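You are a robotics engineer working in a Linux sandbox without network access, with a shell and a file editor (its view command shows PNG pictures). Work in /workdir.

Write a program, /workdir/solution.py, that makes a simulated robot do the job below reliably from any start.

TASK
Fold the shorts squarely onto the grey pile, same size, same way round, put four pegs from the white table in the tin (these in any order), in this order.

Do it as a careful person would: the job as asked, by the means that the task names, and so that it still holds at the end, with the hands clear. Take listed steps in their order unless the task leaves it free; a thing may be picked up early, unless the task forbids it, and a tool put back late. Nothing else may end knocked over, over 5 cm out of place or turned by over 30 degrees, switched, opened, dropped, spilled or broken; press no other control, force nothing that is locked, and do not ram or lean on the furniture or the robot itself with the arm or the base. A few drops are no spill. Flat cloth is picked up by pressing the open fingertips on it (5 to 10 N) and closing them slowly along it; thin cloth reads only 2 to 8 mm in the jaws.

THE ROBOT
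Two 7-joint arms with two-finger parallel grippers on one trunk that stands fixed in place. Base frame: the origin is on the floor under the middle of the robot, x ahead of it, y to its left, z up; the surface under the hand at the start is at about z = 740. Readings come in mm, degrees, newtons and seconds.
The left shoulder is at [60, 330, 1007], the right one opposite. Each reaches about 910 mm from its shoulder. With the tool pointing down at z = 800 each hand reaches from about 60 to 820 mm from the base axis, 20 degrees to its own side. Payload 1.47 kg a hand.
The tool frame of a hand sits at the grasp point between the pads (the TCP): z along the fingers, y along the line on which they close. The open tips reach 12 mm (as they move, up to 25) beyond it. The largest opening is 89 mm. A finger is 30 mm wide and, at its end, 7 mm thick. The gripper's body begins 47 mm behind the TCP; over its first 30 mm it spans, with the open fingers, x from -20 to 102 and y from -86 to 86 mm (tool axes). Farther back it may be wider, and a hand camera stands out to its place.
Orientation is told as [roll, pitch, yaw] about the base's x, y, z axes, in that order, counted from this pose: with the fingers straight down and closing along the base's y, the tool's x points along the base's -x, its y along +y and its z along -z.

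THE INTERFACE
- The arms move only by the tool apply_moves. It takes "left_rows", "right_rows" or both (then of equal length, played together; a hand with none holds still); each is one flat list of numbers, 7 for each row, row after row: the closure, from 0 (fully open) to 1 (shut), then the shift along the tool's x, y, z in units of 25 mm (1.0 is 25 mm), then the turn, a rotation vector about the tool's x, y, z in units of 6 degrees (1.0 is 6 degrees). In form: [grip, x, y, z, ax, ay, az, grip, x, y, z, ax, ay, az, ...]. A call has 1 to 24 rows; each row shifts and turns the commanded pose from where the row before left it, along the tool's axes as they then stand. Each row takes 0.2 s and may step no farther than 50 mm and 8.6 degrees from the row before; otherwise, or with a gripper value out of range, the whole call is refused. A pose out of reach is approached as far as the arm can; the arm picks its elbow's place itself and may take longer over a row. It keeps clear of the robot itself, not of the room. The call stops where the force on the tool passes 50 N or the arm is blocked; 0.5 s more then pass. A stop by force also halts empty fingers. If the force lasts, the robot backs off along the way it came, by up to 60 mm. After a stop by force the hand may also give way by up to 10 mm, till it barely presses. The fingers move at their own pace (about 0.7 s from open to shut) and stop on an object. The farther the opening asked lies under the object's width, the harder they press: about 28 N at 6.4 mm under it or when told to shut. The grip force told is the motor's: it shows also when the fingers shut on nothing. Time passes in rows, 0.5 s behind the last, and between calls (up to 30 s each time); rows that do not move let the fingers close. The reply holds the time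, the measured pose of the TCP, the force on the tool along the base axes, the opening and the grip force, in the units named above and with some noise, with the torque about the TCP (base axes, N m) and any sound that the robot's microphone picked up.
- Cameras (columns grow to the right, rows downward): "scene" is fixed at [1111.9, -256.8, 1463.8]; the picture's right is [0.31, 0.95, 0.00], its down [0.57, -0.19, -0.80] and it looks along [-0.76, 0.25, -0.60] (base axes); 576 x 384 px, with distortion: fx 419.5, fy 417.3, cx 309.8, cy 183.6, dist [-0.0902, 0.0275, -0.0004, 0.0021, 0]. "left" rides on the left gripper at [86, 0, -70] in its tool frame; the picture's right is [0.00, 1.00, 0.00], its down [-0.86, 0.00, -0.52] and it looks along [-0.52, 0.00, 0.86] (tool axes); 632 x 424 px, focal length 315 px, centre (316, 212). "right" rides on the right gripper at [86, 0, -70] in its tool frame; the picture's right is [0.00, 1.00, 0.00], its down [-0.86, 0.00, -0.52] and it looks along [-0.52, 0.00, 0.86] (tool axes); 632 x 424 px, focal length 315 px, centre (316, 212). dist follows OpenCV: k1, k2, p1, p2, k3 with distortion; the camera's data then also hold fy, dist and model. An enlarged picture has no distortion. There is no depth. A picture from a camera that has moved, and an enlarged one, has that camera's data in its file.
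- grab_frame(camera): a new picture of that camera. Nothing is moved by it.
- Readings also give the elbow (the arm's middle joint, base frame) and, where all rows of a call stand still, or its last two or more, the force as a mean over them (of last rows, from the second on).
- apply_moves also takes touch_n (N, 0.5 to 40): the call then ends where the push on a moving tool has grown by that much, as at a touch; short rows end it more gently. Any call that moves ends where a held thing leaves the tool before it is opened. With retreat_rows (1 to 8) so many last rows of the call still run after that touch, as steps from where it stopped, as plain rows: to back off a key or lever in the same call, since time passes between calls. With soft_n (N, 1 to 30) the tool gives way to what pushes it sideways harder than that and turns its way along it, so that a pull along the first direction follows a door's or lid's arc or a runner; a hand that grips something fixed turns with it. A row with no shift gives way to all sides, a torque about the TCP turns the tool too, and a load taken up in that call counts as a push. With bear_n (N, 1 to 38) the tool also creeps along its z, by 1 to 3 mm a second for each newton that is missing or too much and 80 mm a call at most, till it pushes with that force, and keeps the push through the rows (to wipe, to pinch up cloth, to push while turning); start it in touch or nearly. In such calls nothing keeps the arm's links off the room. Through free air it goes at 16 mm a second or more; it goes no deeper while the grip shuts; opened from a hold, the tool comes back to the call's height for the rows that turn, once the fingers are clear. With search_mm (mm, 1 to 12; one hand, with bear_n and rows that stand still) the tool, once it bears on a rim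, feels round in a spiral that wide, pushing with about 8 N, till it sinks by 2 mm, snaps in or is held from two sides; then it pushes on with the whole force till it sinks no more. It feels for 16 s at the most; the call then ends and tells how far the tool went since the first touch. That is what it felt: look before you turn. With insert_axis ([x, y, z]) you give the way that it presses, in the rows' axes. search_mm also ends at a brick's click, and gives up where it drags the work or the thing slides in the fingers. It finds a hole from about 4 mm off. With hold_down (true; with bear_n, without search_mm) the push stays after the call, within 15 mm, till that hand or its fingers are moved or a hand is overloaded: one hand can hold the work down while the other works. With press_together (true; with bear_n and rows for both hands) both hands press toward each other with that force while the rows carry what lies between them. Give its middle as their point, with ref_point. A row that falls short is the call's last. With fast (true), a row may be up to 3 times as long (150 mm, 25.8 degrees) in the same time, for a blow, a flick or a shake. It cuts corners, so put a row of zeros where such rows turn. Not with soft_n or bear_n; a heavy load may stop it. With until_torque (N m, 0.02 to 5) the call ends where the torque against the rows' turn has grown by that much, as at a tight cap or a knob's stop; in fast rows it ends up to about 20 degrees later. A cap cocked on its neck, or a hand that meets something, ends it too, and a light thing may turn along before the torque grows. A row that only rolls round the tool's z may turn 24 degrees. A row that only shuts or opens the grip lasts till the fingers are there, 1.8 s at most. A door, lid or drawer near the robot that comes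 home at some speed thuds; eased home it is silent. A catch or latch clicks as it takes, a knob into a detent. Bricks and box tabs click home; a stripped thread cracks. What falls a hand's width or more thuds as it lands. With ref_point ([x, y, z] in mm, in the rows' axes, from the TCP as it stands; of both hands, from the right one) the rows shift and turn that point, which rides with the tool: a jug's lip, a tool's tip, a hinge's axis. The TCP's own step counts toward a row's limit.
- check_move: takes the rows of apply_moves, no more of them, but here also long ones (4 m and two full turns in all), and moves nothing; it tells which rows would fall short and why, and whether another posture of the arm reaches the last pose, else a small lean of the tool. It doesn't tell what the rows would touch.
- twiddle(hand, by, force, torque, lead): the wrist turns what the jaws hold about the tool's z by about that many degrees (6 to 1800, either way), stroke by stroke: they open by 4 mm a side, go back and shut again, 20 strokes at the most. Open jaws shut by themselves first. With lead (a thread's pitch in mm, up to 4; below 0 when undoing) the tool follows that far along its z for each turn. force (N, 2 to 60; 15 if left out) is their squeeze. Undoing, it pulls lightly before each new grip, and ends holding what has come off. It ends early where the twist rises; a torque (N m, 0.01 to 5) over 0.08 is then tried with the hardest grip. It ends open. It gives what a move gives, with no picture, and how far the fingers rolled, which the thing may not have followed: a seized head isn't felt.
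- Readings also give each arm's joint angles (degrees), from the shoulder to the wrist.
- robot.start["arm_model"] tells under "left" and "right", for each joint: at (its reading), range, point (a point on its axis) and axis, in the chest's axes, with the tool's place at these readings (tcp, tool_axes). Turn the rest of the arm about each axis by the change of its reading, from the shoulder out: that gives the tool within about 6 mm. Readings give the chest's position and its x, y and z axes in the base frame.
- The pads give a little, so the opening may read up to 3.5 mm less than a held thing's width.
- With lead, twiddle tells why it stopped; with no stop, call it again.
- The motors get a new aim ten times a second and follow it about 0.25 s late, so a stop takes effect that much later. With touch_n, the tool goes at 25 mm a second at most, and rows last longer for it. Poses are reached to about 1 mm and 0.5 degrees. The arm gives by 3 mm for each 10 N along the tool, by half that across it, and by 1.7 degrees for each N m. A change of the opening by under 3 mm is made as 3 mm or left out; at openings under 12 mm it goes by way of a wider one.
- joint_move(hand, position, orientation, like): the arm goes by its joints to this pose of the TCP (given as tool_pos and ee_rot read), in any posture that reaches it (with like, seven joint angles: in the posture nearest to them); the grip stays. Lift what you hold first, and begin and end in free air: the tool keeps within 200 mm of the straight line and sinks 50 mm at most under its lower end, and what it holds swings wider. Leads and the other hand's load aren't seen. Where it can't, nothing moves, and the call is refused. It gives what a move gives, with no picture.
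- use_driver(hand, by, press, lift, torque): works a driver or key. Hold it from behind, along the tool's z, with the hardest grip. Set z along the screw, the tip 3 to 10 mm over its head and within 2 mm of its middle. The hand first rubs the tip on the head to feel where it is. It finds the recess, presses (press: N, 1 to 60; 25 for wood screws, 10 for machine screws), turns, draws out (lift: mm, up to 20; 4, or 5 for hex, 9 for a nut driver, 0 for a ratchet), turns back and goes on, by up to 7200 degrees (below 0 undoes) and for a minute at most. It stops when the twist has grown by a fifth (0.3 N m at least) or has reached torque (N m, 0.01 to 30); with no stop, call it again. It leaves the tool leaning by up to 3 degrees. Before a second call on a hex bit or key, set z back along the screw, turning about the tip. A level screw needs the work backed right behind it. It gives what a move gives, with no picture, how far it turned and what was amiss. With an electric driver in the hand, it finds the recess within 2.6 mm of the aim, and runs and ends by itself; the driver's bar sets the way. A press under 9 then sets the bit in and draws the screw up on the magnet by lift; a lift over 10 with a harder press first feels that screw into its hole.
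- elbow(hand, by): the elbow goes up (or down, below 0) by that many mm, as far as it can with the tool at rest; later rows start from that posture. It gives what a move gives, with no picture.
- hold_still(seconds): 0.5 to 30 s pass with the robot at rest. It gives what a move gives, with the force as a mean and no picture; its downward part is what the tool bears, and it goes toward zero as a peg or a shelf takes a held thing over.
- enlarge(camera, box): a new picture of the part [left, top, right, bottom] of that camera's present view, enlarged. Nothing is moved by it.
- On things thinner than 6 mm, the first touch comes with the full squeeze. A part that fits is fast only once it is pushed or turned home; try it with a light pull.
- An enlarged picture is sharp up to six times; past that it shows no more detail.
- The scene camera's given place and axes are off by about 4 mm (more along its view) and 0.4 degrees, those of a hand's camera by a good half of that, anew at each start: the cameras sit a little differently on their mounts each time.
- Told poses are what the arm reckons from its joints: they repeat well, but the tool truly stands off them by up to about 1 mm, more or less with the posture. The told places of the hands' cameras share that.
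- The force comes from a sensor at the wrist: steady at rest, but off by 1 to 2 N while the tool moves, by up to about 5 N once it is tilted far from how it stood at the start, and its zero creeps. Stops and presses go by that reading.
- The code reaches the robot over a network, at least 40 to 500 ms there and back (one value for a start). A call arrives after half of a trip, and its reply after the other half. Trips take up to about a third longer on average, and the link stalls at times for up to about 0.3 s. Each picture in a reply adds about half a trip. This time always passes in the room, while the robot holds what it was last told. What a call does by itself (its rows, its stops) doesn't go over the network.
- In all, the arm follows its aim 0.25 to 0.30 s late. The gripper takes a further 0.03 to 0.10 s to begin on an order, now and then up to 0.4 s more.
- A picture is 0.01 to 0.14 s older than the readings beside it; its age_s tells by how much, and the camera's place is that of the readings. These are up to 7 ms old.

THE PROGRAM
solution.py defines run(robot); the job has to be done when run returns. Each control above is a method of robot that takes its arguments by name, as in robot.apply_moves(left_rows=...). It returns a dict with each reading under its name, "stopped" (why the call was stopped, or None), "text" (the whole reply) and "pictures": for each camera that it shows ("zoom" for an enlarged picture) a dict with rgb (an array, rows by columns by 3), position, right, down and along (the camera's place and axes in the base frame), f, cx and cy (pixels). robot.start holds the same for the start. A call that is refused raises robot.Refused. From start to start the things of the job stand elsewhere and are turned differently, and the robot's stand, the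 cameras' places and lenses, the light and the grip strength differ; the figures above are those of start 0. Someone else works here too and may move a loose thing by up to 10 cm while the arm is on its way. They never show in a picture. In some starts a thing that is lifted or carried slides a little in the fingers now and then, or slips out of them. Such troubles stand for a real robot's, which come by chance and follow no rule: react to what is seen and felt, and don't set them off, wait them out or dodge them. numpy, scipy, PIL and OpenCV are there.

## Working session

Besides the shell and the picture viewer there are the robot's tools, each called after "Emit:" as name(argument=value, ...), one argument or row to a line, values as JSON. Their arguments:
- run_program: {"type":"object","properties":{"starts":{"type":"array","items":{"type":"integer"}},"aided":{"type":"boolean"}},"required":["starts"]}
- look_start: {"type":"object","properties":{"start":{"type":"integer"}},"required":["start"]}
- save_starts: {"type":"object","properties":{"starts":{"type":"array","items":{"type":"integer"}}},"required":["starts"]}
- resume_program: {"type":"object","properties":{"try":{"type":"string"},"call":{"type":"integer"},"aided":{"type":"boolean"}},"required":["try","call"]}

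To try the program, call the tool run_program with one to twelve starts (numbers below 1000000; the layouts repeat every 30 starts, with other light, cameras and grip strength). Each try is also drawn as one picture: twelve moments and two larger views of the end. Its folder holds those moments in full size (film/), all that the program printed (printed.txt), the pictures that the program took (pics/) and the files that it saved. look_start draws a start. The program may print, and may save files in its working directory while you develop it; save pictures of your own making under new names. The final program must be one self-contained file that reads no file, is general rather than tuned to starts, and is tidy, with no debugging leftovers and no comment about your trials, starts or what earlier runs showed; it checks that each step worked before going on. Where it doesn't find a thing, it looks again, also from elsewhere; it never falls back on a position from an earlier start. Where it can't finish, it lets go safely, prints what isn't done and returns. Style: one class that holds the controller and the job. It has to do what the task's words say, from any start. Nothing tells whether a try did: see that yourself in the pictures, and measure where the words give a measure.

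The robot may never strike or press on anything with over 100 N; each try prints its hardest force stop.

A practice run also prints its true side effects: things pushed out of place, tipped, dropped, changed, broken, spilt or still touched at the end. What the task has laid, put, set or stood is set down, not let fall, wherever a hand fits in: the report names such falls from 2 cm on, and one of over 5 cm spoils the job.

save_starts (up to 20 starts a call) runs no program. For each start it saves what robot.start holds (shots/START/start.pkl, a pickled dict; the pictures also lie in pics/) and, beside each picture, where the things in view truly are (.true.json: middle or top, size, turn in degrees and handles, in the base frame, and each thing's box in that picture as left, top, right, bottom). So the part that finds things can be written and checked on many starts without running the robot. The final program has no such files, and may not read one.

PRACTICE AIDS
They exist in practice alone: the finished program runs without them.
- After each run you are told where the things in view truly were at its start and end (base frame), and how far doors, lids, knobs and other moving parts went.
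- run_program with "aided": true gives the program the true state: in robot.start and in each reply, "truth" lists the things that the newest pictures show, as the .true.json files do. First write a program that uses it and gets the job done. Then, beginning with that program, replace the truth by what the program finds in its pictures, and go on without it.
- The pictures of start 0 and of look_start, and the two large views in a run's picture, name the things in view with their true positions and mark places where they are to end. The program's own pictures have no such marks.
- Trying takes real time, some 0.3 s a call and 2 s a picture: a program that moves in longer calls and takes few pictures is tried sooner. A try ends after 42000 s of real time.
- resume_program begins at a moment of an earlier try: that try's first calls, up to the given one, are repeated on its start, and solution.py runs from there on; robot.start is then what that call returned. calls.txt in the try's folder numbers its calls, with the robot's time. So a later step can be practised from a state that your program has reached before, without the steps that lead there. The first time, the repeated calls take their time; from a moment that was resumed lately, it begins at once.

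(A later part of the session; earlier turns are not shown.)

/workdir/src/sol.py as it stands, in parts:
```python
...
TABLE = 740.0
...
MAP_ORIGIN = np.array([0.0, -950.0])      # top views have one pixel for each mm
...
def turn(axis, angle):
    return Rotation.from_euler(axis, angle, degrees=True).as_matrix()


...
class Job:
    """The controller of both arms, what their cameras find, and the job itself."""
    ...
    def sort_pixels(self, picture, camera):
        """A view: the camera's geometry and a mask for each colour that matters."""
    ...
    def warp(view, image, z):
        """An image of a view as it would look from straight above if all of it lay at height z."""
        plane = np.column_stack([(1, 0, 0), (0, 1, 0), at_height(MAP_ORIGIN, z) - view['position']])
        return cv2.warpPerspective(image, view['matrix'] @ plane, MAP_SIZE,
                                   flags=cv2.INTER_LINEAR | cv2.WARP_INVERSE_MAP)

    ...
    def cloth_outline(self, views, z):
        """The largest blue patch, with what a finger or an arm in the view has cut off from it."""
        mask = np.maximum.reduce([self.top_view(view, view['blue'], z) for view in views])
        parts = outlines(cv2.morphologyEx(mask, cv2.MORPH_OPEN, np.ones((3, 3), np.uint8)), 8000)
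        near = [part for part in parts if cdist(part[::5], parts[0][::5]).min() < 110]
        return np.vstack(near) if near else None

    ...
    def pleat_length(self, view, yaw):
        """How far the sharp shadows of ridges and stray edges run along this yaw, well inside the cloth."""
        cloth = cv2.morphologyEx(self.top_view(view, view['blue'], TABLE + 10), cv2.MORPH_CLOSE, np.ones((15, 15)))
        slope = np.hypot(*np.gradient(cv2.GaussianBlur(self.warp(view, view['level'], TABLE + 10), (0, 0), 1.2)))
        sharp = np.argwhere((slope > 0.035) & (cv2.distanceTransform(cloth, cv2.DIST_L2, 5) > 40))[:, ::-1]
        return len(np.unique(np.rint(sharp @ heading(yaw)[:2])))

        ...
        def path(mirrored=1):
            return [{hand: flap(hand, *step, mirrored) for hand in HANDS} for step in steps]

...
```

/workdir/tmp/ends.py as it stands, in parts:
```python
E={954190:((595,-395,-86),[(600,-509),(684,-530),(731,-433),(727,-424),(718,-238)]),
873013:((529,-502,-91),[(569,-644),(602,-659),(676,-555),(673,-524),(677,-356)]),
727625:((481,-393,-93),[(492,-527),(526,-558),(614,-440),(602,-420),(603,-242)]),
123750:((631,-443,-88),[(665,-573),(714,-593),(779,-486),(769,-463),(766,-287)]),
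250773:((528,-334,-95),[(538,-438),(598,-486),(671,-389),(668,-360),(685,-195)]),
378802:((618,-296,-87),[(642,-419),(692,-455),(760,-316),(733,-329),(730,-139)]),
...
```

View /workdir/tmp/a.png

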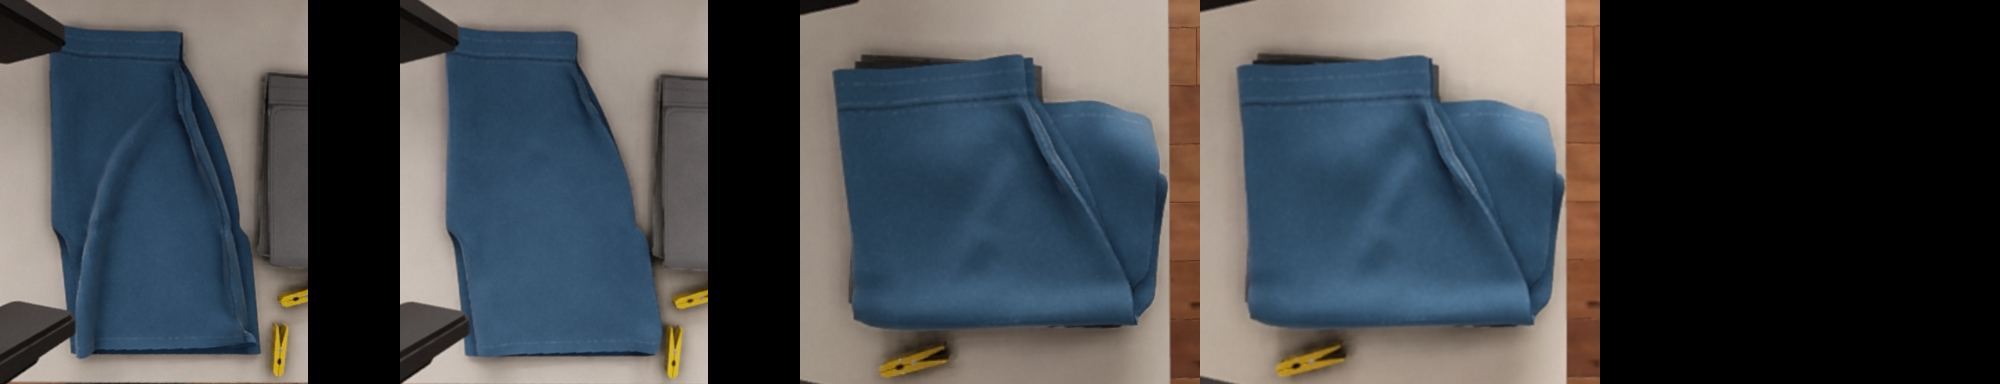

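Emit:
run_program(
  starts=[566055,35072,12930,85576,616909,168654,745672,408944,345488,12939,6985,440535],
  aided=false,
)

```text
start 566055: the program ran to its end; ended at 260 s after 154 calls; force stops 0; side effects: none; picture: runs/094_start566055/film.png
truly, at the start (base frame, mm): blue shorts middle [513.0, 120.0, 742.0], its own corners (two of the hem, then the upper outer ends) [[276.0, 438.0, 744.0], [276.0, -198.0, 744.0], [755.0, -79.0, 745.0], [754.0, 315.0, 750.0]], the middle of its top edge [755.0, 120.0, 742.0], 100% lying open; peg middle [321.0, -248.0, 748.0], turned 4.0 degrees; peg tin top [510.0, 477.0, 744.0], turned -90.0 degrees; peg middle [342.0, 531.0, 748.0], turned -149.0 degrees; peg middle [244.0, 526.0, 748.0], turned 80.0 degrees; peg middle [315.0, -364.0, 748.0], turned -125.0 degrees; tin middle [510.0, 477.0, 763.0], turned -90.0 degrees; folded grey shorts middle [533.0, -350.0, 765.0], turned -91.0 degrees; folded grey shorts middle [538.0, -344.0, 749.0], turned -94.0 degrees
truly, at the end (base frame, mm): blue shorts middle [522.0, -330.0, 781.0], its own corners (two of the hem, then the upper outer ends) [[577.0, -497.0, 773.0], [608.0, -500.0, 741.0], [666.0, -391.0, 774.0], [667.0, -366.0, 792.0]], the middle of its top edge [660.0, -195.0, 774.0], 32% lying open; peg middle [507.0, 529.0, 752.0], turned 1.0 degrees; peg tin top [507.0, 508.0, 744.0], turned -90.0 degrees; peg middle [507.0, 491.0, 752.0], turned -180.0 degrees; peg middle [523.0, 509.0, 768.0], turned -89.0 degrees; peg middle [484.0, 511.0, 768.0], turned 90.0 degrees; tin middle [507.0, 508.0, 762.0], turned -90.0 degrees; folded grey shorts middle [533.0, -350.0, 764.0], turned -91.0 degrees; folded grey shorts middle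 [538.0, -344.0, 748.0], turned -94.0 degrees
truly, parts that move: kitchen scale tare button slides from 0 (shut) to 2 (open) mm: -0 at the start, -0 to -0 on the way, -0 at the end

start 35072: the program ran to its end; ended at 222 s after 128 calls; force stops 0; side effects: none; picture: runs/094_start35072/film.png
truly, at the start (base frame, mm): blue shorts middle [513.0, 70.0, 742.0], its own corners (two of the hem, then the upper outer ends) [[275.0, 388.0, 745.0], [275.0, -248.0, 746.0], [755.0, -129.0, 746.0], [754.0, 265.0, 750.0]], the middle of its top edge [755.0, 70.0, 742.0], 100% lying open; peg middle [294.0, 421.0, 748.0], turned 174.0 degrees; peg tin top [583.0, 462.0, 744.0], turned -173.0 degrees; peg middle [314.0, -371.0, 748.0], turned -177.0 degrees; peg middle [302.0, -287.0, 748.0], turned -1.0 degrees; peg middle [454.0, 421.0, 748.0], turned 144.0 degrees; tin middle [583.0, 462.0, 762.0], turned -173.0 degrees; folded grey shorts middle [516.0, -395.0, 765.0], turned -89.0 degrees; folded grey shorts middle [522.0, -389.0, 749.0], turned -91.0 degrees
truly, at the end (base frame, mm): blue shorts middle [525.0, -368.0, 782.0], its own corners (two of the hem, then the upper outer ends) [[547.0, -542.0, 773.0], [595.0, -538.0, 768.0], [663.0, -435.0, 766.0], [665.0, -445.0, 794.0]], the middle of its top edge [687.0, -256.0, 793.0], 32% lying open; peg middle [601.0, 462.0, 768.0], turned -83.0 degrees; peg tin top [583.0, 462.0, 744.0], turned -173.0 degrees; peg middle [581.0, 480.0, 752.0], turned -174.0 degrees; peg middle [584.0, 442.0, 752.0], turned -174.0 degrees; peg middle [563.0, 459.0, 768.0], turned 96.0 degrees; tin middle [583.0, 462.0, 762.0], turned -173.0 degrees; folded grey shorts middle [532.0, -386.0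, 764.0], turned -96.0 degrees; folded grey shorts middle [538.0, -380.0, 748.0], turned -99.0 degrees
truly, parts that move: kitchen scale tare button slides from 0 (shut) to 2 (open) mm: -0 at the start, -0 to -0 on the way, -0 at the end

start 12930: the program ran to its end; ended at 281 s after 155 calls; force stops 0; side effects: none; picture: runs/094_start12930/film.png
truly, at the start (base frame, mm): blue shorts middle [563.0, 20.0, 742.0], its own corners (two of the hem, then the upper outer ends) [[325.0, 338.0, 745.0], [325.0, -297.0, 745.0], [805.0, -178.0, 746.0], [804.0, 215.0, 750.0]], the middle of its top edge [805.0, 20.0, 742.0], 100% lying open; peg middle [298.0, -219.0, 748.0], turned -94.0 degrees; peg tin top [560.0, 377.0, 744.0], turned -90.0 degrees; peg middle [404.0, 363.0, 748.0], turned 18.0 degrees; peg middle [357.0, -441.0, 748.0], turned -148.0 degrees; peg middle [393.0, 434.0, 748.0], turned -116.0 degrees; tin middle [560.0, 377.0, 763.0], turned -90.0 degrees; folded grey shorts middle [631.0, -443.0, 764.0], turned -88.0 degrees; folded grey shorts middle [637.0, -437.0, 748.0], turned -91.0 degrees
truly, at the end (base frame, mm): blue shorts middle [619.0, -430.0, 781.0], its own corners (two of the hem, then the upper outer ends) [[687.0, -599.0, 775.0], [717.0, -597.0, 759.0], [772.0, -485.0, 775.0], [767.0, -465.0, 791.0]], the middle of its top edge [757.0, -287.0, 779.0], 32% lying open; peg middle [580.0, 406.0, 768.0], turned -90.0 degrees; peg tin top [562.0, 407.0, 744.0], turned -90.0 degrees; peg middle [567.0, 427.0, 752.0], turned 0.0 degrees; peg middle [560.0, 388.0, 752.0], turned -180.0 degrees; peg middle [542.0, 409.0, 768.0], turned 90.0 degrees; tin middle [562.0, 407.0, 762.0], turned -90.0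 degrees; folded grey shorts middle [631.0, -443.0, 764.0], turned -88.0 degrees; folded grey shorts middle [637.0, -437.0, 748.0], turned -91.0 degrees

start 85576: the program ran to its end; ended at 219 s after 132 calls; force stops 0; side effects: none; picture: runs/094_start85576/film.png
truly, at the start (base frame, mm): blue shorts middle [613.0, 20.0, 742.0], its own corners (two of the hem, then the upper outer ends) [[375.0, 338.0, 745.0], [375.0, -298.0, 745.0], [855.0, -179.0, 746.0], [854.0, 215.0, 750.0]], the middle of its top edge [855.0, 20.0, 742.0], 100% lying open; peg middle [368.0, 390.0, 748.0], turned 48.0 degrees; peg tin top [612.0, 418.0, 744.0], turned -86.0 degrees; peg middle [387.0, -317.0, 748.0], turned -5.0 degrees; peg middle [467.0, -353.0, 748.0], turned -74.0 degrees; peg middle [464.0, 357.0, 748.0], turned -13.0 degrees; tin middle [612.0, 418.0, 762.0], turned -86.0 degrees
truly, at the end (base frame, mm): blue shorts middle [625.0, -437.0, 782.0], its own corners (two of the hem, then the upper outer ends) [[682.0, -604.0, 775.0], [709.0, -593.0, 783.0], [761.0, -466.0, 773.0], [770.0, -498.0, 791.0]], the middle of its top edge [767.0, -304.0, 803.0], 31% lying open; peg middle [593.0, 418.0, 768.0], turned 95.0 degrees; peg tin top [612.0, 418.0, 744.0], turned -85.0 degrees; peg middle [631.0, 420.0, 768.0], turned 95.0 degrees; peg middle [610.0, 436.0, 752.0], turned 5.0 degrees; peg middle [614.0, 398.0, 752.0], turned 5.0 degrees; tin middle [612.0, 418.0, 762.0], turned -85.0 degrees; folded grey shorts middle [645.0, -452.0, 764.0], turned -90.0 degrees; folded grey shorts middle [650.0, -446.0, 748.0], turned -93.0 degrees

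start 616909: the program ran to its end; ended at 313 s after 158 calls; force stops 0; side effects: none; picture: runs/094_start616909/film.png
truly, at the start (base frame, mm): blue shorts middle [563.0, 20.0, 742.0], its own corners (two of the hem, then the upper outer ends) [[325.0, 338.0, 745.0], [325.0, -298.0, 745.0], [805.0, -179.0, 746.0], [804.0, 215.0, 750.0]], the middle of its top edge [805.0, 20.0, 742.0], 100% lying open; peg middle [378.0, 407.0, 748.0], turned -92.0 degrees; peg tin top [560.0, 377.0, 744.0], turned -90.0 degrees; peg middle [438.0, 407.0, 748.0], turned 89.0 degrees; peg middle [376.0, -333.0, 748.0], turned -16.0 degrees; peg middle [358.0, -417.0, 748.0], turned 150.0 degrees; tin middle [560.0, 377.0, 763.0], turned -90.0 degrees
truly, at the end (base frame, mm): blue shorts middle [581.0, -432.0, 781.0], its own corners (two of the hem, then the upper outer ends) [[648.0, -604.0, 773.0], [690.0, -592.0, 764.0], [736.0, -469.0, 775.0], [729.0, -462.0, 795.0]], the middle of its top edge [704.0, -275.0, 780.0], 32% lying open; peg middle [544.0, 405.0, 768.0], turned -90.0 degrees; peg tin top [563.0, 404.0, 744.0], turned -90.0 degrees; peg middle [582.0, 404.0, 768.0], turned 89.0 degrees; peg middle [558.0, 423.0, 752.0], turned 180.0 degrees; peg middle [563.0, 384.0, 752.0], turned 0.0 degrees; tin middle [563.0, 404.0, 762.0], turned -90.0 degrees; folded grey shorts middle [594.0, -449.0, 764.0], turned -86.0 degrees; folded grey shorts middle [599.0, -443.0, 748.0], turned -89.0 degrees

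start 168654: the program ran to its end; ended at 231 s after 118 calls; force stops 0; side effects: none; picture: runs/094_start168654/film.png
truly, at the start (base frame, mm): blue shorts middle [463.0, 170.0, 742.0], its own corners (two of the hem, then the upper outer ends) [[225.0, 488.0, 745.0], [225.0, -148.0, 746.0], [705.0, -29.0, 746.0], [704.0, 365.0, 750.0]], the middle of its top edge [705.0, 170.0, 742.0], 100% lying open; peg middle [440.0, 560.0, 748.0], turned -97.0 degrees; peg tin top [563.0, 568.0, 744.0], turned -79.0 degrees; peg middle [258.0, -230.0, 748.0], turned -165.0 degrees; peg middle [363.0, 558.0, 748.0], turned -157.0 degrees; peg middle [207.0, -150.0, 748.0], turned -93.0 degrees; tin middle [563.0, 568.0, 762.0], turned -79.0 degrees; folded grey shorts middle [466.0, -295.0, 765.0], turned -89.0 degrees; folded grey shorts middle [472.0, -289.0, 749.0], turned -91.0 degrees
truly, at the end (base frame, mm): blue shorts middle [470.0, -269.0, 782.0], its own corners (two of the hem, then the upper outer ends) [[492.0, -418.0, 773.0], [539.0, -452.0, 746.0], [611.0, -339.0, 776.0], [608.0, -323.0, 798.0]], the middle of its top edge [622.0, -143.0, 775.0], 31% lying open; peg middle [561.0, 585.0, 752.0], turned -168.0 degrees; peg tin top [563.0, 568.0, 744.0], turned -79.0 degrees; peg middle [568.0, 548.0, 752.0], turned -169.0 degrees; peg middle [547.0, 562.0, 768.0], turned 102.0 degrees; peg middle [584.0, 571.0, 768.0], turned -79.0 degrees; tin middle [563.0, 568.0, 762.0], turned -79.0 degrees; folded grey shorts middle [483.0, -283.0, 764.0], turned -97.0 degrees; folded grey shorts middle [489.0, -277.0, 748.0], turned -100.0 degrees
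truly, parts that move: kitchen scale tare button slides from 0 (shut) to 2 (open) mm: -0 at the start, -0 to -0 on the way, -0 at the end; kettle switch turns from 0 (shut) to 14 (open) degrees: -0 at the start, -0 to -0 on the way, -0 at the end

start 745672: the program ran to its end; ended at 287 s after 163 calls; force stops 0; side effects: none; picture: runs/094_start745672/film.png
truly, at the start (base frame, mm): blue shorts middle [563.0, 170.0, 742.0], its own corners (two of the hem, then the upper outer ends) [[326.0, 488.0, 744.0], [325.0, -148.0, 745.0], [805.0, -29.0, 746.0], [804.0, 365.0, 750.0]], the middle of its top edge [805.0, 170.0, 742.0], 100% lying open; peg middle [386.0, 533.0, 748.0], turned -57.0 degrees; peg tin top [560.0, 527.0, 744.0], turned -90.0 degrees; peg middle [350.0, -189.0, 748.0], turned -11.0 degrees; peg middle [325.0, 580.0, 748.0], turned 84.0 degrees; peg middle [391.0, -308.0, 748.0], turned 152.0 degrees; tin middle [560.0, 527.0, 763.0], turned -90.0 degrees
truly, at the end (base frame, mm): blue shorts middle [597.0, -280.0, 783.0], its own corners (two of the hem, then the upper outer ends) [[639.0, -449.0, 787.0], [700.0, -433.0, 776.0], [751.0, -302.0, 773.0], [753.0, -316.0, 779.0]], the middle of its top edge [729.0, -132.0, 801.0], 31% lying open; peg middle [565.0, 576.0, 752.0], turned 0.0 degrees; peg tin top [563.0, 557.0, 744.0], turned -90.0 degrees; peg middle [562.0, 539.0, 752.0], turned 0.0 degrees; peg middle [583.0, 558.0, 768.0], turned -90.0 degrees; peg middle [543.0, 556.0, 768.0], turned -90.0 degrees; tin middle [563.0, 557.0, 762.0], turned -90.0 degrees; folded grey shorts middle [618.0, -296.0, 764.0], turned -87.0 degrees; folded grey shorts middle [624.0, -289.0, 748.0], turned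 -90.0 degrees
truly, parts that move: kitchen scale tare button slides from 0 (shut) to 2 (open) mm: -0 at the start, -0 to -0 on the way, -0 at the end; kettle switch turns from 0 (shut) to 14 (open) degrees: -0 at the start, -0 to -0 on the way, -0 at the end

start 408944: the program ran to its end; ended at 350 s after 194 calls; force stops 0; side effects: none; picture: runs/094_start408944/film.png
truly, at the start (base frame, mm): blue shorts middle [463.0, 70.0, 742.0], its own corners (two of the hem, then the upper outer ends) [[225.0, 388.0, 745.0], [225.0, -248.0, 745.0], [705.0, -129.0, 746.0], [704.0, 265.0, 750.0]], the middle of its top edge [705.0, 70.0, 742.0], 100% lying open; peg middle [247.0, -280.0, 748.0], turned -13.0 degrees; peg tin top [460.0, 427.0, 744.0], turned -90.0 degrees; peg middle [211.0, 457.0, 748.0], turned 97.0 degrees; peg middle [238.0, -462.0, 748.0], turned 45.0 degrees; peg middle [293.0, 405.0, 748.0], turned -178.0 degrees; tin middle [460.0, 427.0, 763.0], turned -90.0 degrees; folded grey shorts middle [477.0, -402.0, 764.0], turned -88.0 degrees; folded grey shorts middle [482.0, -396.0, 748.0], turned -91.0 degrees
truly, at the end (base frame, mm): blue shorts middle [463.0, -381.0, 782.0], its own corners (two of the hem, then the upper outer ends) [[516.0, -553.0, 785.0], [574.0, -534.0, 767.0], [606.0, -430.0, 774.0], [601.0, -444.0, 780.0]], the middle of its top edge [601.0, -255.0, 797.0], 31% lying open; peg middle [440.0, 454.0, 768.0], turned 90.0 degrees; peg tin top [459.0, 455.0, 744.0], turned -90.0 degrees; peg middle [459.0, 473.0, 752.0], turned 0.0 degrees; peg middle [460.0, 433.0, 752.0], turned -179.0 degrees; peg middle [479.0, 452.0, 768.0], turned 90.0 degrees; tin middle [459.0, 455.0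, 762.0], turned -90.0 degrees; folded grey shorts middle [477.0, -402.0, 764.0], turned -88.0 degrees; folded grey shorts middle [482.0, -396.0, 748.0], turned -91.0 degrees
truly, parts that move: kettle lid turns from 0 (shut) to 82 (open) degrees: -0 at the start, -0 to -0 on the way, -0 at the end

start 345488: the program ran to its end; ended at 400 s after 196 calls; force stops 0; side effects: none; picture: runs/094_start345488/film.png
truly, at the start (base frame, mm): blue shorts middle [513.0, 70.0, 742.0], its own corners (two of the hem, then the upper outer ends) [[276.0, 388.0, 744.0], [275.0, -248.0, 745.0], [755.0, -129.0, 746.0], [754.0, 265.0, 750.0]], the middle of its top edge [755.0, 70.0, 742.0], 100% lying open; peg middle [324.0, -290.0, 748.0], turned -34.0 degrees; peg tin top [510.0, 427.0, 744.0], turned -90.0 degrees; peg middle [410.0, 436.0, 748.0], turned -74.0 degrees; peg middle [310.0, -358.0, 748.0], turned 179.0 degrees; peg middle [254.0, 323.0, 748.0], turned 78.0 degrees; tin middle [510.0, 427.0, 763.0], turned -90.0 degrees
truly, at the end (base frame, mm): blue shorts middle [513.0, -393.0, 787.0], its own corners (two of the hem, then the upper outer ends) [[570.0, -549.0, 773.0], [632.0, -510.0, 778.0], [646.0, -393.0, 774.0], [651.0, -447.0, 773.0]], the middle of its top edge [664.0, -310.0, 782.0], 29% lying open; peg middle [537.0, 454.0, 768.0], turned 90.0 degrees; peg tin top [516.0, 453.0, 744.0], turned -90.0 degrees; peg middle [499.0, 459.0, 768.0], turned -90.0 degrees; peg middle [520.0, 489.0, 752.0], turned 170.0 degrees; peg middle [518.0, 430.0, 752.0], turned 0.0 degrees; tin middle [516.0, 453.0, 762.0], turned -90.0 degrees; folded grey shorts middle [529.0, -407.0, 764.0], turned -90.0 degrees;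 folded grey shorts middle [534.0, -400.0, 748.0], turned -92.0 degrees
truly, parts that move: kitchen scale tare button slides from 0 (shut) to 2 (open) mm: -0 at the start, -0 to -0 on the way, -0 at the end

start 12939: the program ran to its end; ended at 346 s after 174 calls; force stops 0; side effects: none; picture: runs/094_start12939/film.png
truly, at the start (base frame, mm): blue shorts middle [463.0, 20.0, 742.0], its own corners (two of the hem, then the upper outer ends) [[225.0, 338.0, 744.0], [225.0, -298.0, 745.0], [705.0, -179.0, 746.0], [704.0, 215.0, 750.0]], the middle of its top edge [705.0, 20.0, 742.0], 100% lying open; peg middle [307.0, 365.0, 748.0], turned 8.0 degrees; peg tin top [460.0, 377.0, 744.0], turned -90.0 degrees; peg middle [270.0, -313.0, 748.0], turned 3.0 degrees; peg middle [242.0, -418.0, 748.0], turned -178.0 degrees; peg middle [297.0, 442.0, 748.0], turned -34.0 degrees; tin middle [460.0, 377.0, 763.0], turned -90.0 degrees
truly, at the end (base frame, mm): blue shorts middle [466.0, -443.0, 782.0], its own corners (two of the hem, then the upper outer ends) [[533.0, -613.0, 778.0], [559.0, -604.0, 770.0], [615.0, -485.0, 774.0], [603.0, -512.0, 779.0]], the middle of its top edge [606.0, -322.0, 798.0], 31% lying open; peg middle [449.0, 403.0, 768.0], turned -90.0 degrees; peg tin top [466.0, 406.0, 744.0], turned -90.0 degrees; peg middle [465.0, 421.0, 752.0], turned 0.0 degrees; peg middle [465.0, 382.0, 752.0], turned 0.0 degrees; peg middle [488.0, 401.0, 768.0], turned -90.0 degrees; tin middle [466.0, 406.0, 762.0], turned -90.0 degrees; folded grey shorts middle [479.0, -458.0, 764.0], turned -89.0 degrees; folded grey shorts middle [484.0, -452.0, 748.0], turned -92.0 degrees

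start 6985: the program ran to its end; ended at 321 s after 188 calls; force stops 0; side effects: none; picture: runs/094_start6985/film.png
truly, at the start (base frame, mm): blue shorts middle [613.0, -130.0, 742.0], its own corners (two of the hem, then the upper outer ends) [[375.0, 188.0, 745.0], [375.0, -447.0, 745.0], [855.0, -328.0, 746.0], [854.0, 65.0, 750.0]], the middle of its top edge [855.0, -130.0, 742.0], 100% lying open; peg middle [487.0, 227.0, 748.0], turned 67.0 degrees; peg tin top [610.0, 227.0, 744.0], turned -90.0 degrees; peg middle [391.0, -579.0, 748.0], turned -165.0 degrees; peg middle [399.0, 251.0, 748.0], turned -19.0 degrees; peg middle [414.0, -508.0, 748.0], turned 10.0 degrees; tin middle [610.0, 227.0, 763.0], turned -90.0 degrees
truly, at the end (base frame, mm): blue shorts middle [604.0, -559.0, 781.0], its own corners (two of the hem, then the upper outer ends) [[653.0, -701.0, 773.0], [699.0, -733.0, 762.0], [760.0, -605.0, 777.0], [753.0, -583.0, 795.0]], the middle of its top edge [736.0, -409.0, 777.0], 32% lying open; peg middle [591.0, 256.0, 768.0], turned -90.0 degrees; peg tin top [611.0, 255.0, 744.0], turned -90.0 degrees; peg middle [630.0, 259.0, 768.0], turned 90.0 degrees; peg middle [613.0, 273.0, 752.0], turned 0.0 degrees; peg middle [614.0, 234.0, 752.0], turned 0.0 degrees; tin middle [611.0, 255.0, 762.0], turned -90.0 degrees; folded grey shorts middle [621.0, -570.0, 764.0], turned -87.0 degrees; folded grey shorts middle [627.0, -569.0, 748.0], turned -89.0 degrees
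truly, parts that move: kitchen scale tare button slides from 0 (shut) to 2 (open) mm: -0 at the start, -0 to -0 on the way, -0 at the end; kettle switch turns from 0 (shut) to 14 (open) degrees: -0 at the start, -0 to -0 on the way, -0 at the end

start 440535: the program ran to its end; ended at 300 s after 147 calls; force stops 0; side effects: none; picture: runs/094_start440535/film.png
truly, at the start (base frame, mm): blue shorts middle [513.0, 120.0, 742.0], its own corners (two of the hem, then the upper outer ends) [[275.0, 438.0, 744.0], [276.0, -198.0, 744.0], [755.0, -79.0, 745.0], [754.0, 316.0, 750.0]], the middle of its top edge [755.0, 120.0, 742.0], 100% lying open; peg middle [321.0, -247.0, 748.0], turned 4.0 degrees; peg tin top [510.0, 477.0, 744.0], turned -90.0 degrees; peg middle [342.0, 531.0, 748.0], turned -149.0 degrees; peg middle [244.0, 526.0, 748.0], turned 80.0 degrees; peg middle [315.0, -364.0, 748.0], turned -125.0 degrees; tin middle [510.0, 477.0, 763.0], turned -90.0 degrees; folded grey shorts middle [533.0, -350.0, 765.0], turned -91.0 degrees; folded grey shorts middle [538.0, -344.0, 749.0], turned -94.0 degrees
truly, at the end (base frame, mm): blue shorts middle [520.0, -331.0, 782.0], its own corners (two of the hem, then the upper outer ends) [[567.0, -502.0, 785.0], [622.0, -484.0, 768.0], [670.0, -371.0, 773.0], [667.0, -388.0, 777.0]], the middle of its top edge [660.0, -200.0, 799.0], 31% lying open; peg middle [535.0, 503.0, 768.0], turned -90.0 degrees; peg tin top [515.0, 504.0, 744.0], turned -90.0 degrees; peg middle [515.0, 521.0, 752.0], turned 0.0 degrees; peg middle [516.0, 482.0, 752.0], turned -180.0 degrees; peg middle [497.0, 504.0, 768.0], turned 90.0 degrees; tin middle [515.0, 504.0, 762.0], turned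 -90.0 degrees; folded grey shorts middle [533.0, -350.0, 764.0], turned -91.0 degrees; folded grey shorts middle [538.0, -344.0, 748.0], turned -94.0 degrees
```

```bash
cd /workdir; cat >> tmp/ends.py <<'E'
E.update({
566055:((533,-350,-91),[(577,-497),(608,-500),(666,-391),(667,-366),(660,-195)]),
35072:((532,-386,-96),[(547,-542),(595,-538),(663,-435),(665,-445),(687,-256)]),
12930:((631,-443,-88),[(687,-599),(717,-597),(772,-485),(767,-465),(757,-287)]),
85576:((645,-452,-90),[(682,-604),(709,-593),(761,-466),(770,-498),(767,-304)]),
616909:((594,-449,-86),[(648,-604),(690,-592),(736,-469),(729,-462),(704,-275)]),
168654:((483,-283,-97),[(492,-418),(539,-452),(611,-339),(608,-323),(622,-143)]),
745672:((618,-296,-87),[(639,-449),(700,-433),(751,-302),(753,-316),(729,-132)]),
408944:((477,-402,-88),[(516,-553),(574,-534),(606,-430),(601,-444),(601,-255)]),
345488:((529,-407,-90),[(570,-549),(632,-510),(646,-393),(651,-447),(664,-310)]),
12939:((479,-458,-89),[(533,-613),(559,-604),(615,-485),(603,-512),(606,-322)]),
6985:((621,-570,-87),[(653,-701),(699,-733),(760,-605),(753,-583),(736,-409)]),
440535:((533,-350,-91),[(567,-502),(622,-484),(670,-371),(667,-388),(660,-200)]),
})
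E
python tmp/u.py 094; for d in runs/094_*; do echo $d; cat $d/printed.txt; done; cat tmp/u.py
```

```text
12930   L0  strokes 0 outline n,r,f,l [-3 -4  1 -2] size [-1. -6.] true corners r,f,l [-1  0 -7] [[51, -158], [81, -157], [139, -47], [135, -27], [131, 152]]
12939   L9  strokes 0 outline n,r,f,l [ -4  -1  -5 -10] size [ -9. -11.] true corners r,f,l [ -3  -3 -25] [[51, -156], [77, -147], [136, -29], [123, -56], [129, 134]]
168654  L24 strokes 0 outline n,r,f,l [ 0  1 -5 -1] size [-5. -0.] true corners r,f,l [ 2 -5 -3] [[25, -133], [76, -161], [134, -40], [129, -24], [121, 156]]
345488  L8  strokes 1 outline n,r,f,l [  9  -2   7 -12] size [ 16. -14.] true corners r,f,l [-16  -4 -62] [[41, -142], [103, -103], [117, 14], [122, -40], [135, 97]]
35072   L2  strokes 0 outline n,r,f,l [-6 -3  5 -5] size [-1. -7.] true corners r,f,l [ -5   2 -13] [[31, -154], [79, -145], [135, -35], [138, -45], [141, 145]]
408944  L14 strokes 0 outline n,r,f,l [ 0 -8 -3 -1] size [ -3. -10.] true corners r,f,l [ -6 -10 -16] [[34, -152], [92, -135], [128, -32], [122, -46], [129, 143]]
440535  L15 strokes 0 outline n,r,f,l [-1 -7  1  5] size [ 1. -2.] true corners r,f,l [-7 -2 -6] [[37, -151], [91, -132], [137, -19], [135, -36], [124, 152]]
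566055  L15 strokes 0 outline n,r,f,l [-1 -6 -2 10] size [-3.  4.] true corners r,f,l [-10  -5  -1] [[47, -146], [78, -149], [134, -39], [134, -14], [124, 157]]
616909  L19 strokes 0 outline n,r,f,l [-1  1 -4  6] size [-5.  7.] true corners r,f,l [0 1 7] [[43, -158], [86, -149], [140, -30], [134, -22], [122, 166]]
6985    L25 strokes 0 outline n,r,f,l [ 1  2 -2  3] size [-1.  5.] true corners r,f,l [ 8 -2 -4] [[25, -132], [69, -167], [137, -42], [131, -20], [123, 155]]
745672  L22 strokes 0 outline n,r,f,l [ 9 -5 -4 12] size [5. 7.] true corners r,f,l [-5 -5 -1] [[13, -154], [75, -141], [133, -13], [134, -27], [119, 158]]
85576   L16 strokes 0 outline n,r,f,l [  6  -2 -11   8] size [-5.  6.] true corners r,f,l [ -6 -14 -10] [[37, -152], [64, -141], [116, -14], [125, -46], [122, 148]]
runs/094_start12930
runs/094_start12939
runs/094_start168654
runs/094_start345488
runs/094_start35072
runs/094_start408944
runs/094_start440535
runs/094_start566055
runs/094_start616909
runs/094_start6985
runs/094_start745672
runs/094_start85576
# measures unaided tries: tmp/ends.py holds the true end poses copied from the report
import sys,glob,json,cv2,numpy as np
sys.path.insert(0,'/workdir/src'); sys.path.insert(0,'/workdir/tmp')
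from sol import *
from ends import E
class R: start={'left_finger_gap':89,'right_finger_gap':89}
j=Job(R); tiles=[]; tiles1=[]; half=np.array([139,158.5])
def load(f):
    p=json.load(open(f[:-3]+'json')); p['rgb']=cv2.imread(f)[...,::-1].copy(); return p
def crop(p,v,c,yaw,z,w,h):
    im=j.warp(v,p['rgb'],z); Rm=turn('z',yaw)[:2,:2]
    A=Rm@np.array([[0,-1],[-1,0.]]); b=c-MAP_ORIGIN-A@[w/2,h/2]
    return cv2.warpAffine(im,np.c_[A,b],(w,h),flags=cv2.INTER_LINEAR|cv2.WARP_INVERSE_MAP)[...,::-1].copy()
for d in sorted(sum((glob.glob(f'runs/{a}_*') for a in sys.argv[1:]),[])):
    st=int(d.split('start')[1])
    if st not in E: continue
    (x,y,a),pts=E[st]; c,yaw=np.array([x,y],float),a+90
    fs=sorted(glob.glob(d+'/pics/*.png'))[3:]; cams=''.join(f.split('_')[-1][0] for f in fs); k=cams.index('lrrr')
    last=cams.index('l',k+1)-1; p=load(fs[last]); v=j.sort_pixels(p,'right'); o=to_frame(j.cloth_outline([v],PILE_TOP+10),c,yaw)
    f=lambda p:(np.concatenate([-p.min(0),p.max(0)])-np.tile(half,2)).round().astype(int)
    P=to_frame(np.array(pts),c,yaw)
    print(str(st).ljust(7),'L%-2d'%(st%30),'strokes',last-k-3,'outline n,r,f,l',f(o),'size',(np.ptp(o,axis=0)-2*half).round(),'true corners r,f,l',f(P)[1:],P.round().astype(int).tolist())
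    t=crop(p,v,c,yaw,PILE_TOP+10,390,360); cv2.rectangle(t,(195-158,180-139),(195+158,180+139),(0,255,255),1); cv2.putText(t,f'{st} L{st%30}',(4,16),0,0.55,(0,0,255),2); tiles.append(t)
    p=load(fs[k]); v=j.sort_pixels(p,'left'); o=j.cloth_outline([v],TABLE+10)
    t=cv2.resize(crop(p,v,(o.min(0)+o.max(0))/2,0,TABLE+12,420,540),(280,360)); tiles1.append(t)
rows=[np.hstack([a,b]) for a,b in zip(tiles1,tiles)]
while len(rows)%3: rows.append(rows[0]*0)
cv2.imwrite('tmp/a.png',np.vstack([np.hstack(rows[i:i+3]) for i in range(0,len(rows),3)]))
```

View /workdir/tmp/a.png

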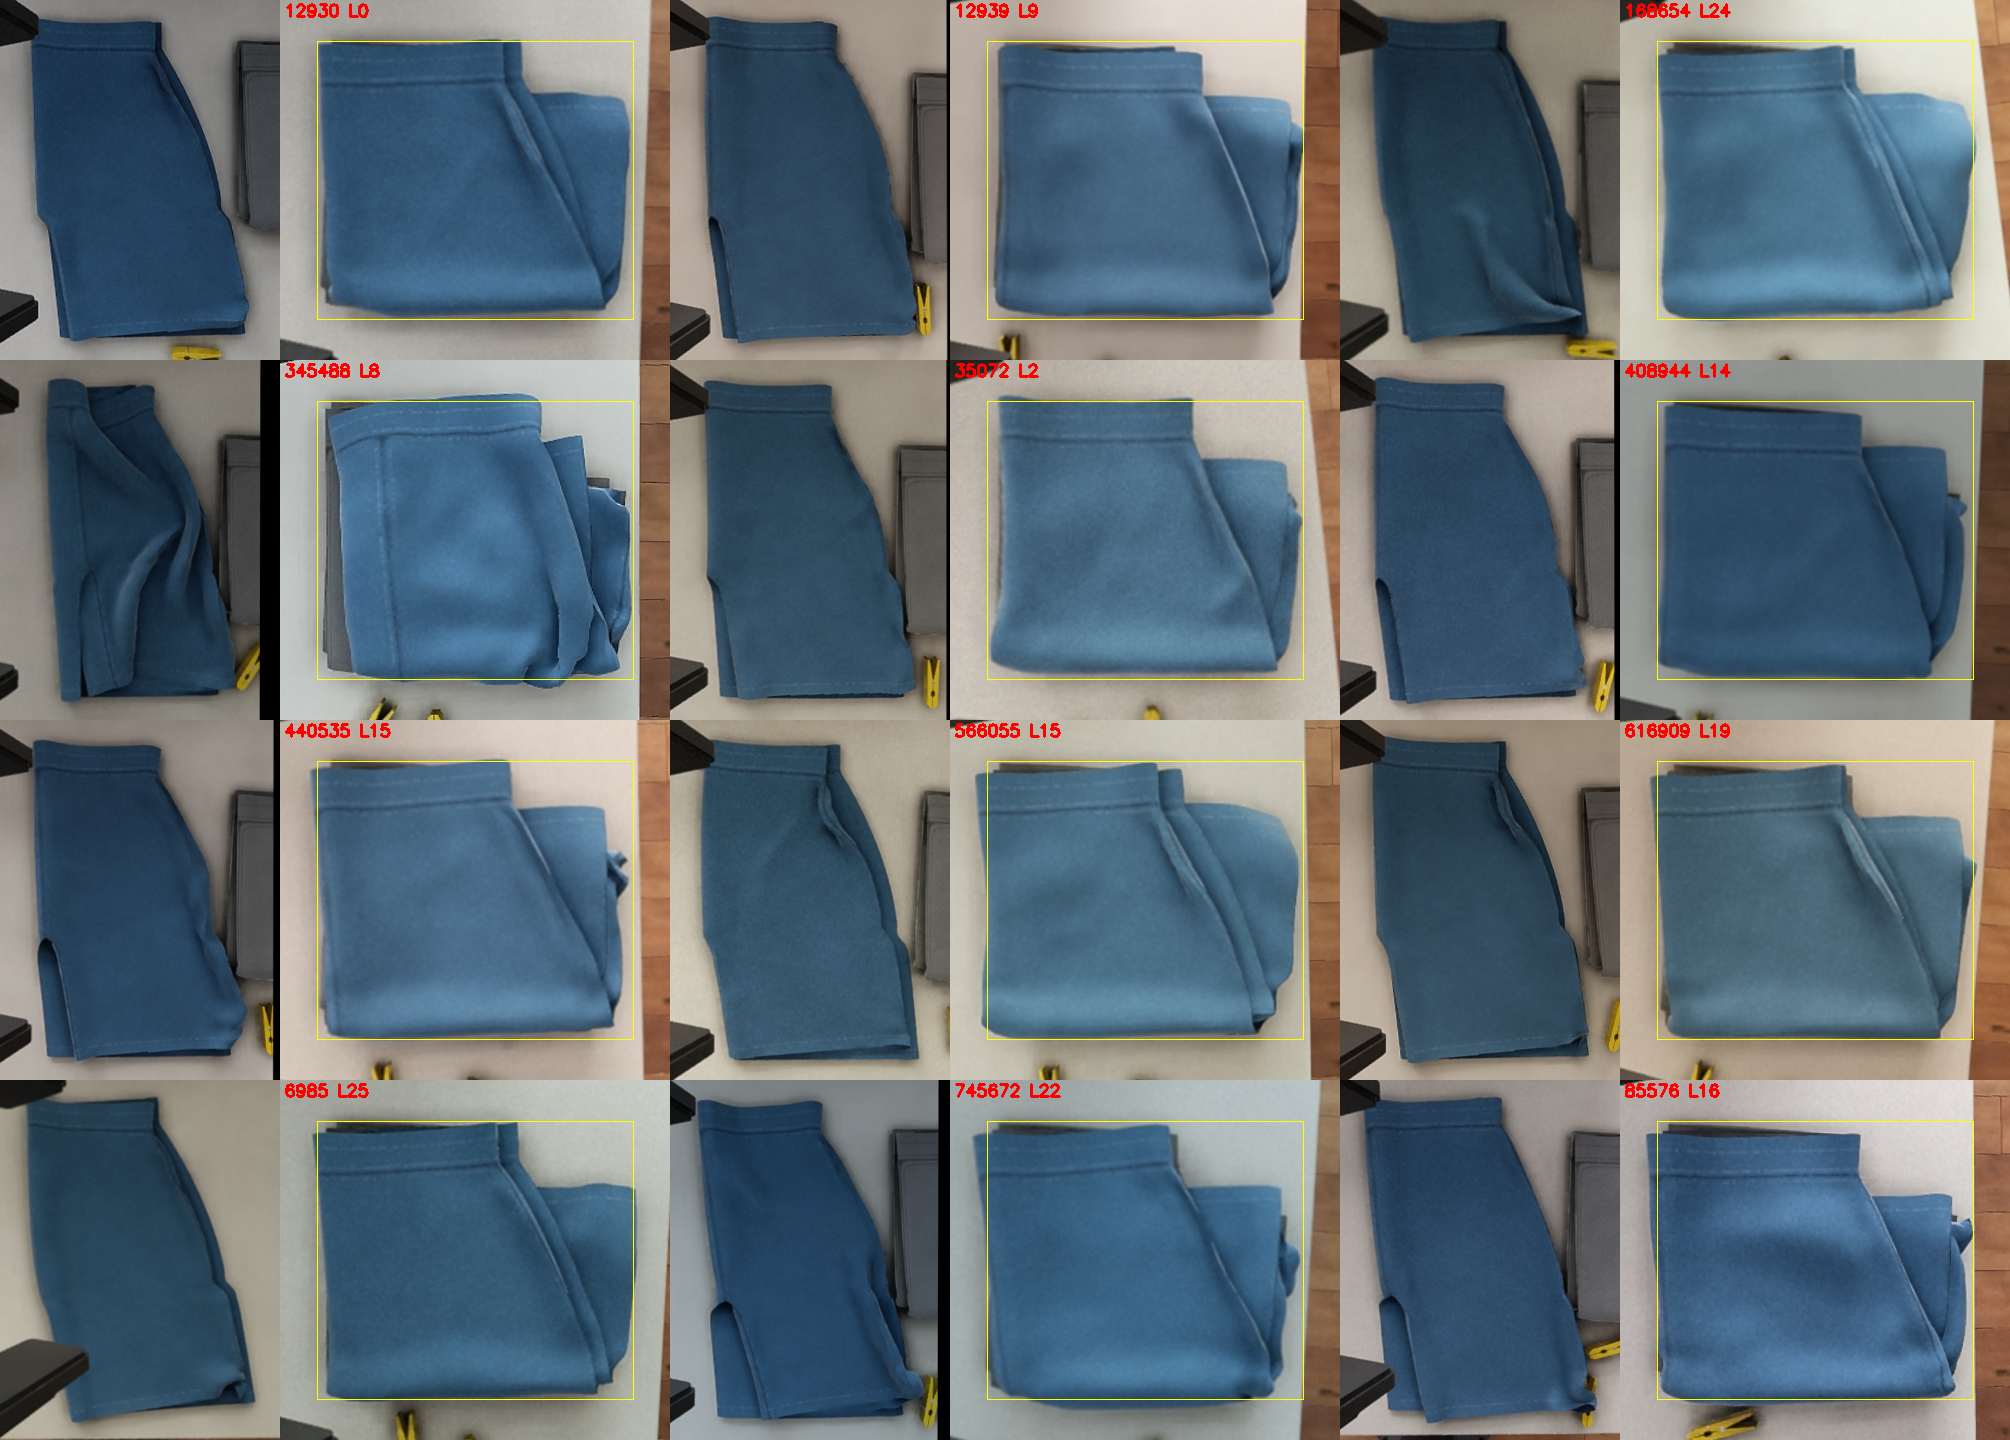

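```bash
cd /workdir; cat > tmp/sw.py <<'E'
# before/after of every half-fold picture in unaided tries
import sys,glob,json,cv2,numpy as np
sys.path.insert(0,'/workdir/src')
from sol import *
class R: start={'left_finger_gap':89,'right_finger_gap':89}
j=Job(R); tiles=[]
def load(f):
    p=json.load(open(f[:-3]+'json')); p['rgb']=cv2.imread(f)[...,::-1].copy(); return p
def crop(p,v,c,yaw,z,w,h):
    im=j.warp(v,p['rgb'],z); Rm=turn('z',yaw)[:2,:2]
    A=Rm@np.array([[0,-1],[-1,0.]]); b=c-MAP_ORIGIN-A@[w/2,h/2]
    return cv2.warpAffine(im,np.c_[A,b],(w,h),flags=cv2.INTER_LINEAR|cv2.WARP_INVERSE_MAP)[...,::-1].copy()
for d in sorted(sum((glob.glob(f'runs/{a}_*') for a in sys.argv[1:]),[])):
    fs=sorted(glob.glob(d+'/pics/*.png'))[3:]; cams=''.join(f.split('_')[-1][0] for f in fs); k=cams.index('lrrr')
    sc=[]; c=None
    for i in range(k+1):
        if cams[i:i+2]!='lr': continue
        p=load(fs[i]); v=j.sort_pixels(p,'left')
        if p['along'][1]>0.0 and p['position'][1]>j.cloth_outline([v],TABLE+10)[:,1].mean(): pass
        o=j.cloth_outline([v,j.sort_pixels(load(fs[i+1]),'right')],TABLE+10)
        if np.ptp(o[:,1])>560: continue
        c=(o.min(0)+o.max(0))/2 if c is None else c
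        s=j.pleat_length(v,0); sc.append((fs[i].split('/')[-1],s,np.ptp(o,axis=0).tolist()))
        t=cv2.resize(crop(p,v,c,0,TABLE+12,440,560),(250,318)); cv2.putText(t,f"{d.split('start')[1]} {s}",(4,16),0,0.55,(0,0,255),2); tiles.append(t)
    print(d,cams,sc)
while len(tiles)%8: tiles.append(tiles[0]*0)
cv2.imwrite('tmp/a.png',np.vstack([np.hstack(tiles[i:i+8]) for i in range(0,len(tiles),8)]))
E
python tmp/sw.py 094; cut -c1-220 runs/094_start345488/calls.txt | sed -n 1,70p
```

```text
runs/094_start12930 lrllrlrlrrrlrrrrllllllllll [('050_left.png', 185, [486.0, 328.0]), ('061_left.png', 7, [485.0, 328.0])]
runs/094_start12939 lrllrlrlrrrlrrlllllllllllrrrllll [('052_left.png', 151, [491.0, 329.0]), ('063_left.png', 8, [490.0, 317.0])]
runs/094_start168654 lrlrrrlrlllllllllllll [('028_left.png', 85, [488.0, 324.0])]
runs/094_start345488 lrllrlrlrrrrlrrrlllllllllllrrrllll [('055_left.png', 321, [488.0, 324.0]), ('066_left.png', 385, [485.0, 287.0])]
runs/094_start35072 lrlrlrrrlrrllllllllll [('026_left.png', 335, [489.0, 317.0]), ('036_left.png', 6, [481.0, 317.0])]
runs/094_start408944 lrllrlrlrrrlrrrrlllllllllllllrrrllll [('052_left.png', 261, [489.0, 323.0]), ('063_left.png', 9, [491.0, 318.0])]
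runs/094_start440535 lrllrlrlrrrlrrllllllllll [('053_left.png', 173, [484.0, 321.0]), ('065_left.png', 11, [481.0, 322.0])]
runs/094_start566055 lrllrlrrrlrlllllllllllrrrllll [('050_left.png', 114, [485.0, 325.0])]
runs/094_start616909 lrllrlrrrlrrrllllllllllll [('051_left.png', 97, [489.0, 324.0])]
runs/094_start6985 lrllrlrlrrrlrrrlllllllllllrrrllll [('051_left.png', 9, [487.0, 342.0]), ('063_left.png', 10, [487.0, 342.0])]
runs/094_start745672 lrllrlrlrrrlrlllllllllllrrrllll [('052_left.png', 354, [492.0, 325.0]), ('062_left.png', 130, [483.0, 340.0])]
runs/094_start85576 lrlrrrlrrrllllllllll [('027_left.png', 70, [489.0, 349.0])]
1 6.3 s joint_move
2 12.6 s joint_move
3 13.0 s grab_frame
4 13.6 s grab_frame
5 17.7 s joint_move
6 18.1 s grab_frame
7 24.1 s apply_moves
8 25.7 s apply_moves
9 27.9 s apply_moves
10 29.2 s apply_moves
11 31.0 s apply_moves
12 32.1 s apply_moves
13 33.4 s apply_moves
14 35.5 s apply_moves
15 38.7 s apply_moves
16 41.1 s apply_moves
17 43.1 s apply_moves
18 44.4 s apply_moves
19 45.8 s apply_moves
20 50.3 s joint_move
21 53.6 s joint_move
22 53.9 s grab_frame
23 54.6 s grab_frame
24 58.0 s joint_move
25 60.9 s joint_move
26 62.2 s apply_moves
27 63.5 s apply_moves
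28 64.8 s apply_moves
29 66.5 s apply_moves
30 69.1 s apply_moves
31 71.2 s apply_moves
32 74.9 s apply_moves
33 80.6 s apply_moves
34 82.0 s apply_moves
35 86.4 s apply_moves
36 89.6 s joint_move
37 92.6 s joint_move
38 94.2 s apply_moves
39 94.6 s grab_frame
40 95.2 s grab_frame
41 99.0 s apply_moves
42 102.7 s apply_moves
43 104.3 s apply_moves
44 107.5 s joint_move
45 109.3 s joint_move
46 111.8 s apply_moves
47 112.2 s grab_frame
48 112.8 s grab_frame
49 116.2 s apply_moves
50 118.1 s apply_moves
51 119.8 s apply_moves
52 125.2 s apply_moves
53 128.5 s apply_moves
54 131.9 s apply_moves
55 132.3 s grab_frame
56 135.5 s apply_moves
57 139.5 s apply_moves
58 142.6 s apply_moves
59 144.5 s apply_moves
60 146.2 s apply_moves
61 148.1 s apply_moves
62 149.6 s apply_moves
63 151.3 s apply_moves
64 152.9 s apply_moves
65 156.1 s apply_moves
66 156.4 s grab_frame
67 160.0 s apply_moves
68 161.3 s apply_moves
69 162.7 s apply_moves
70 164.4 s apply_moves
```

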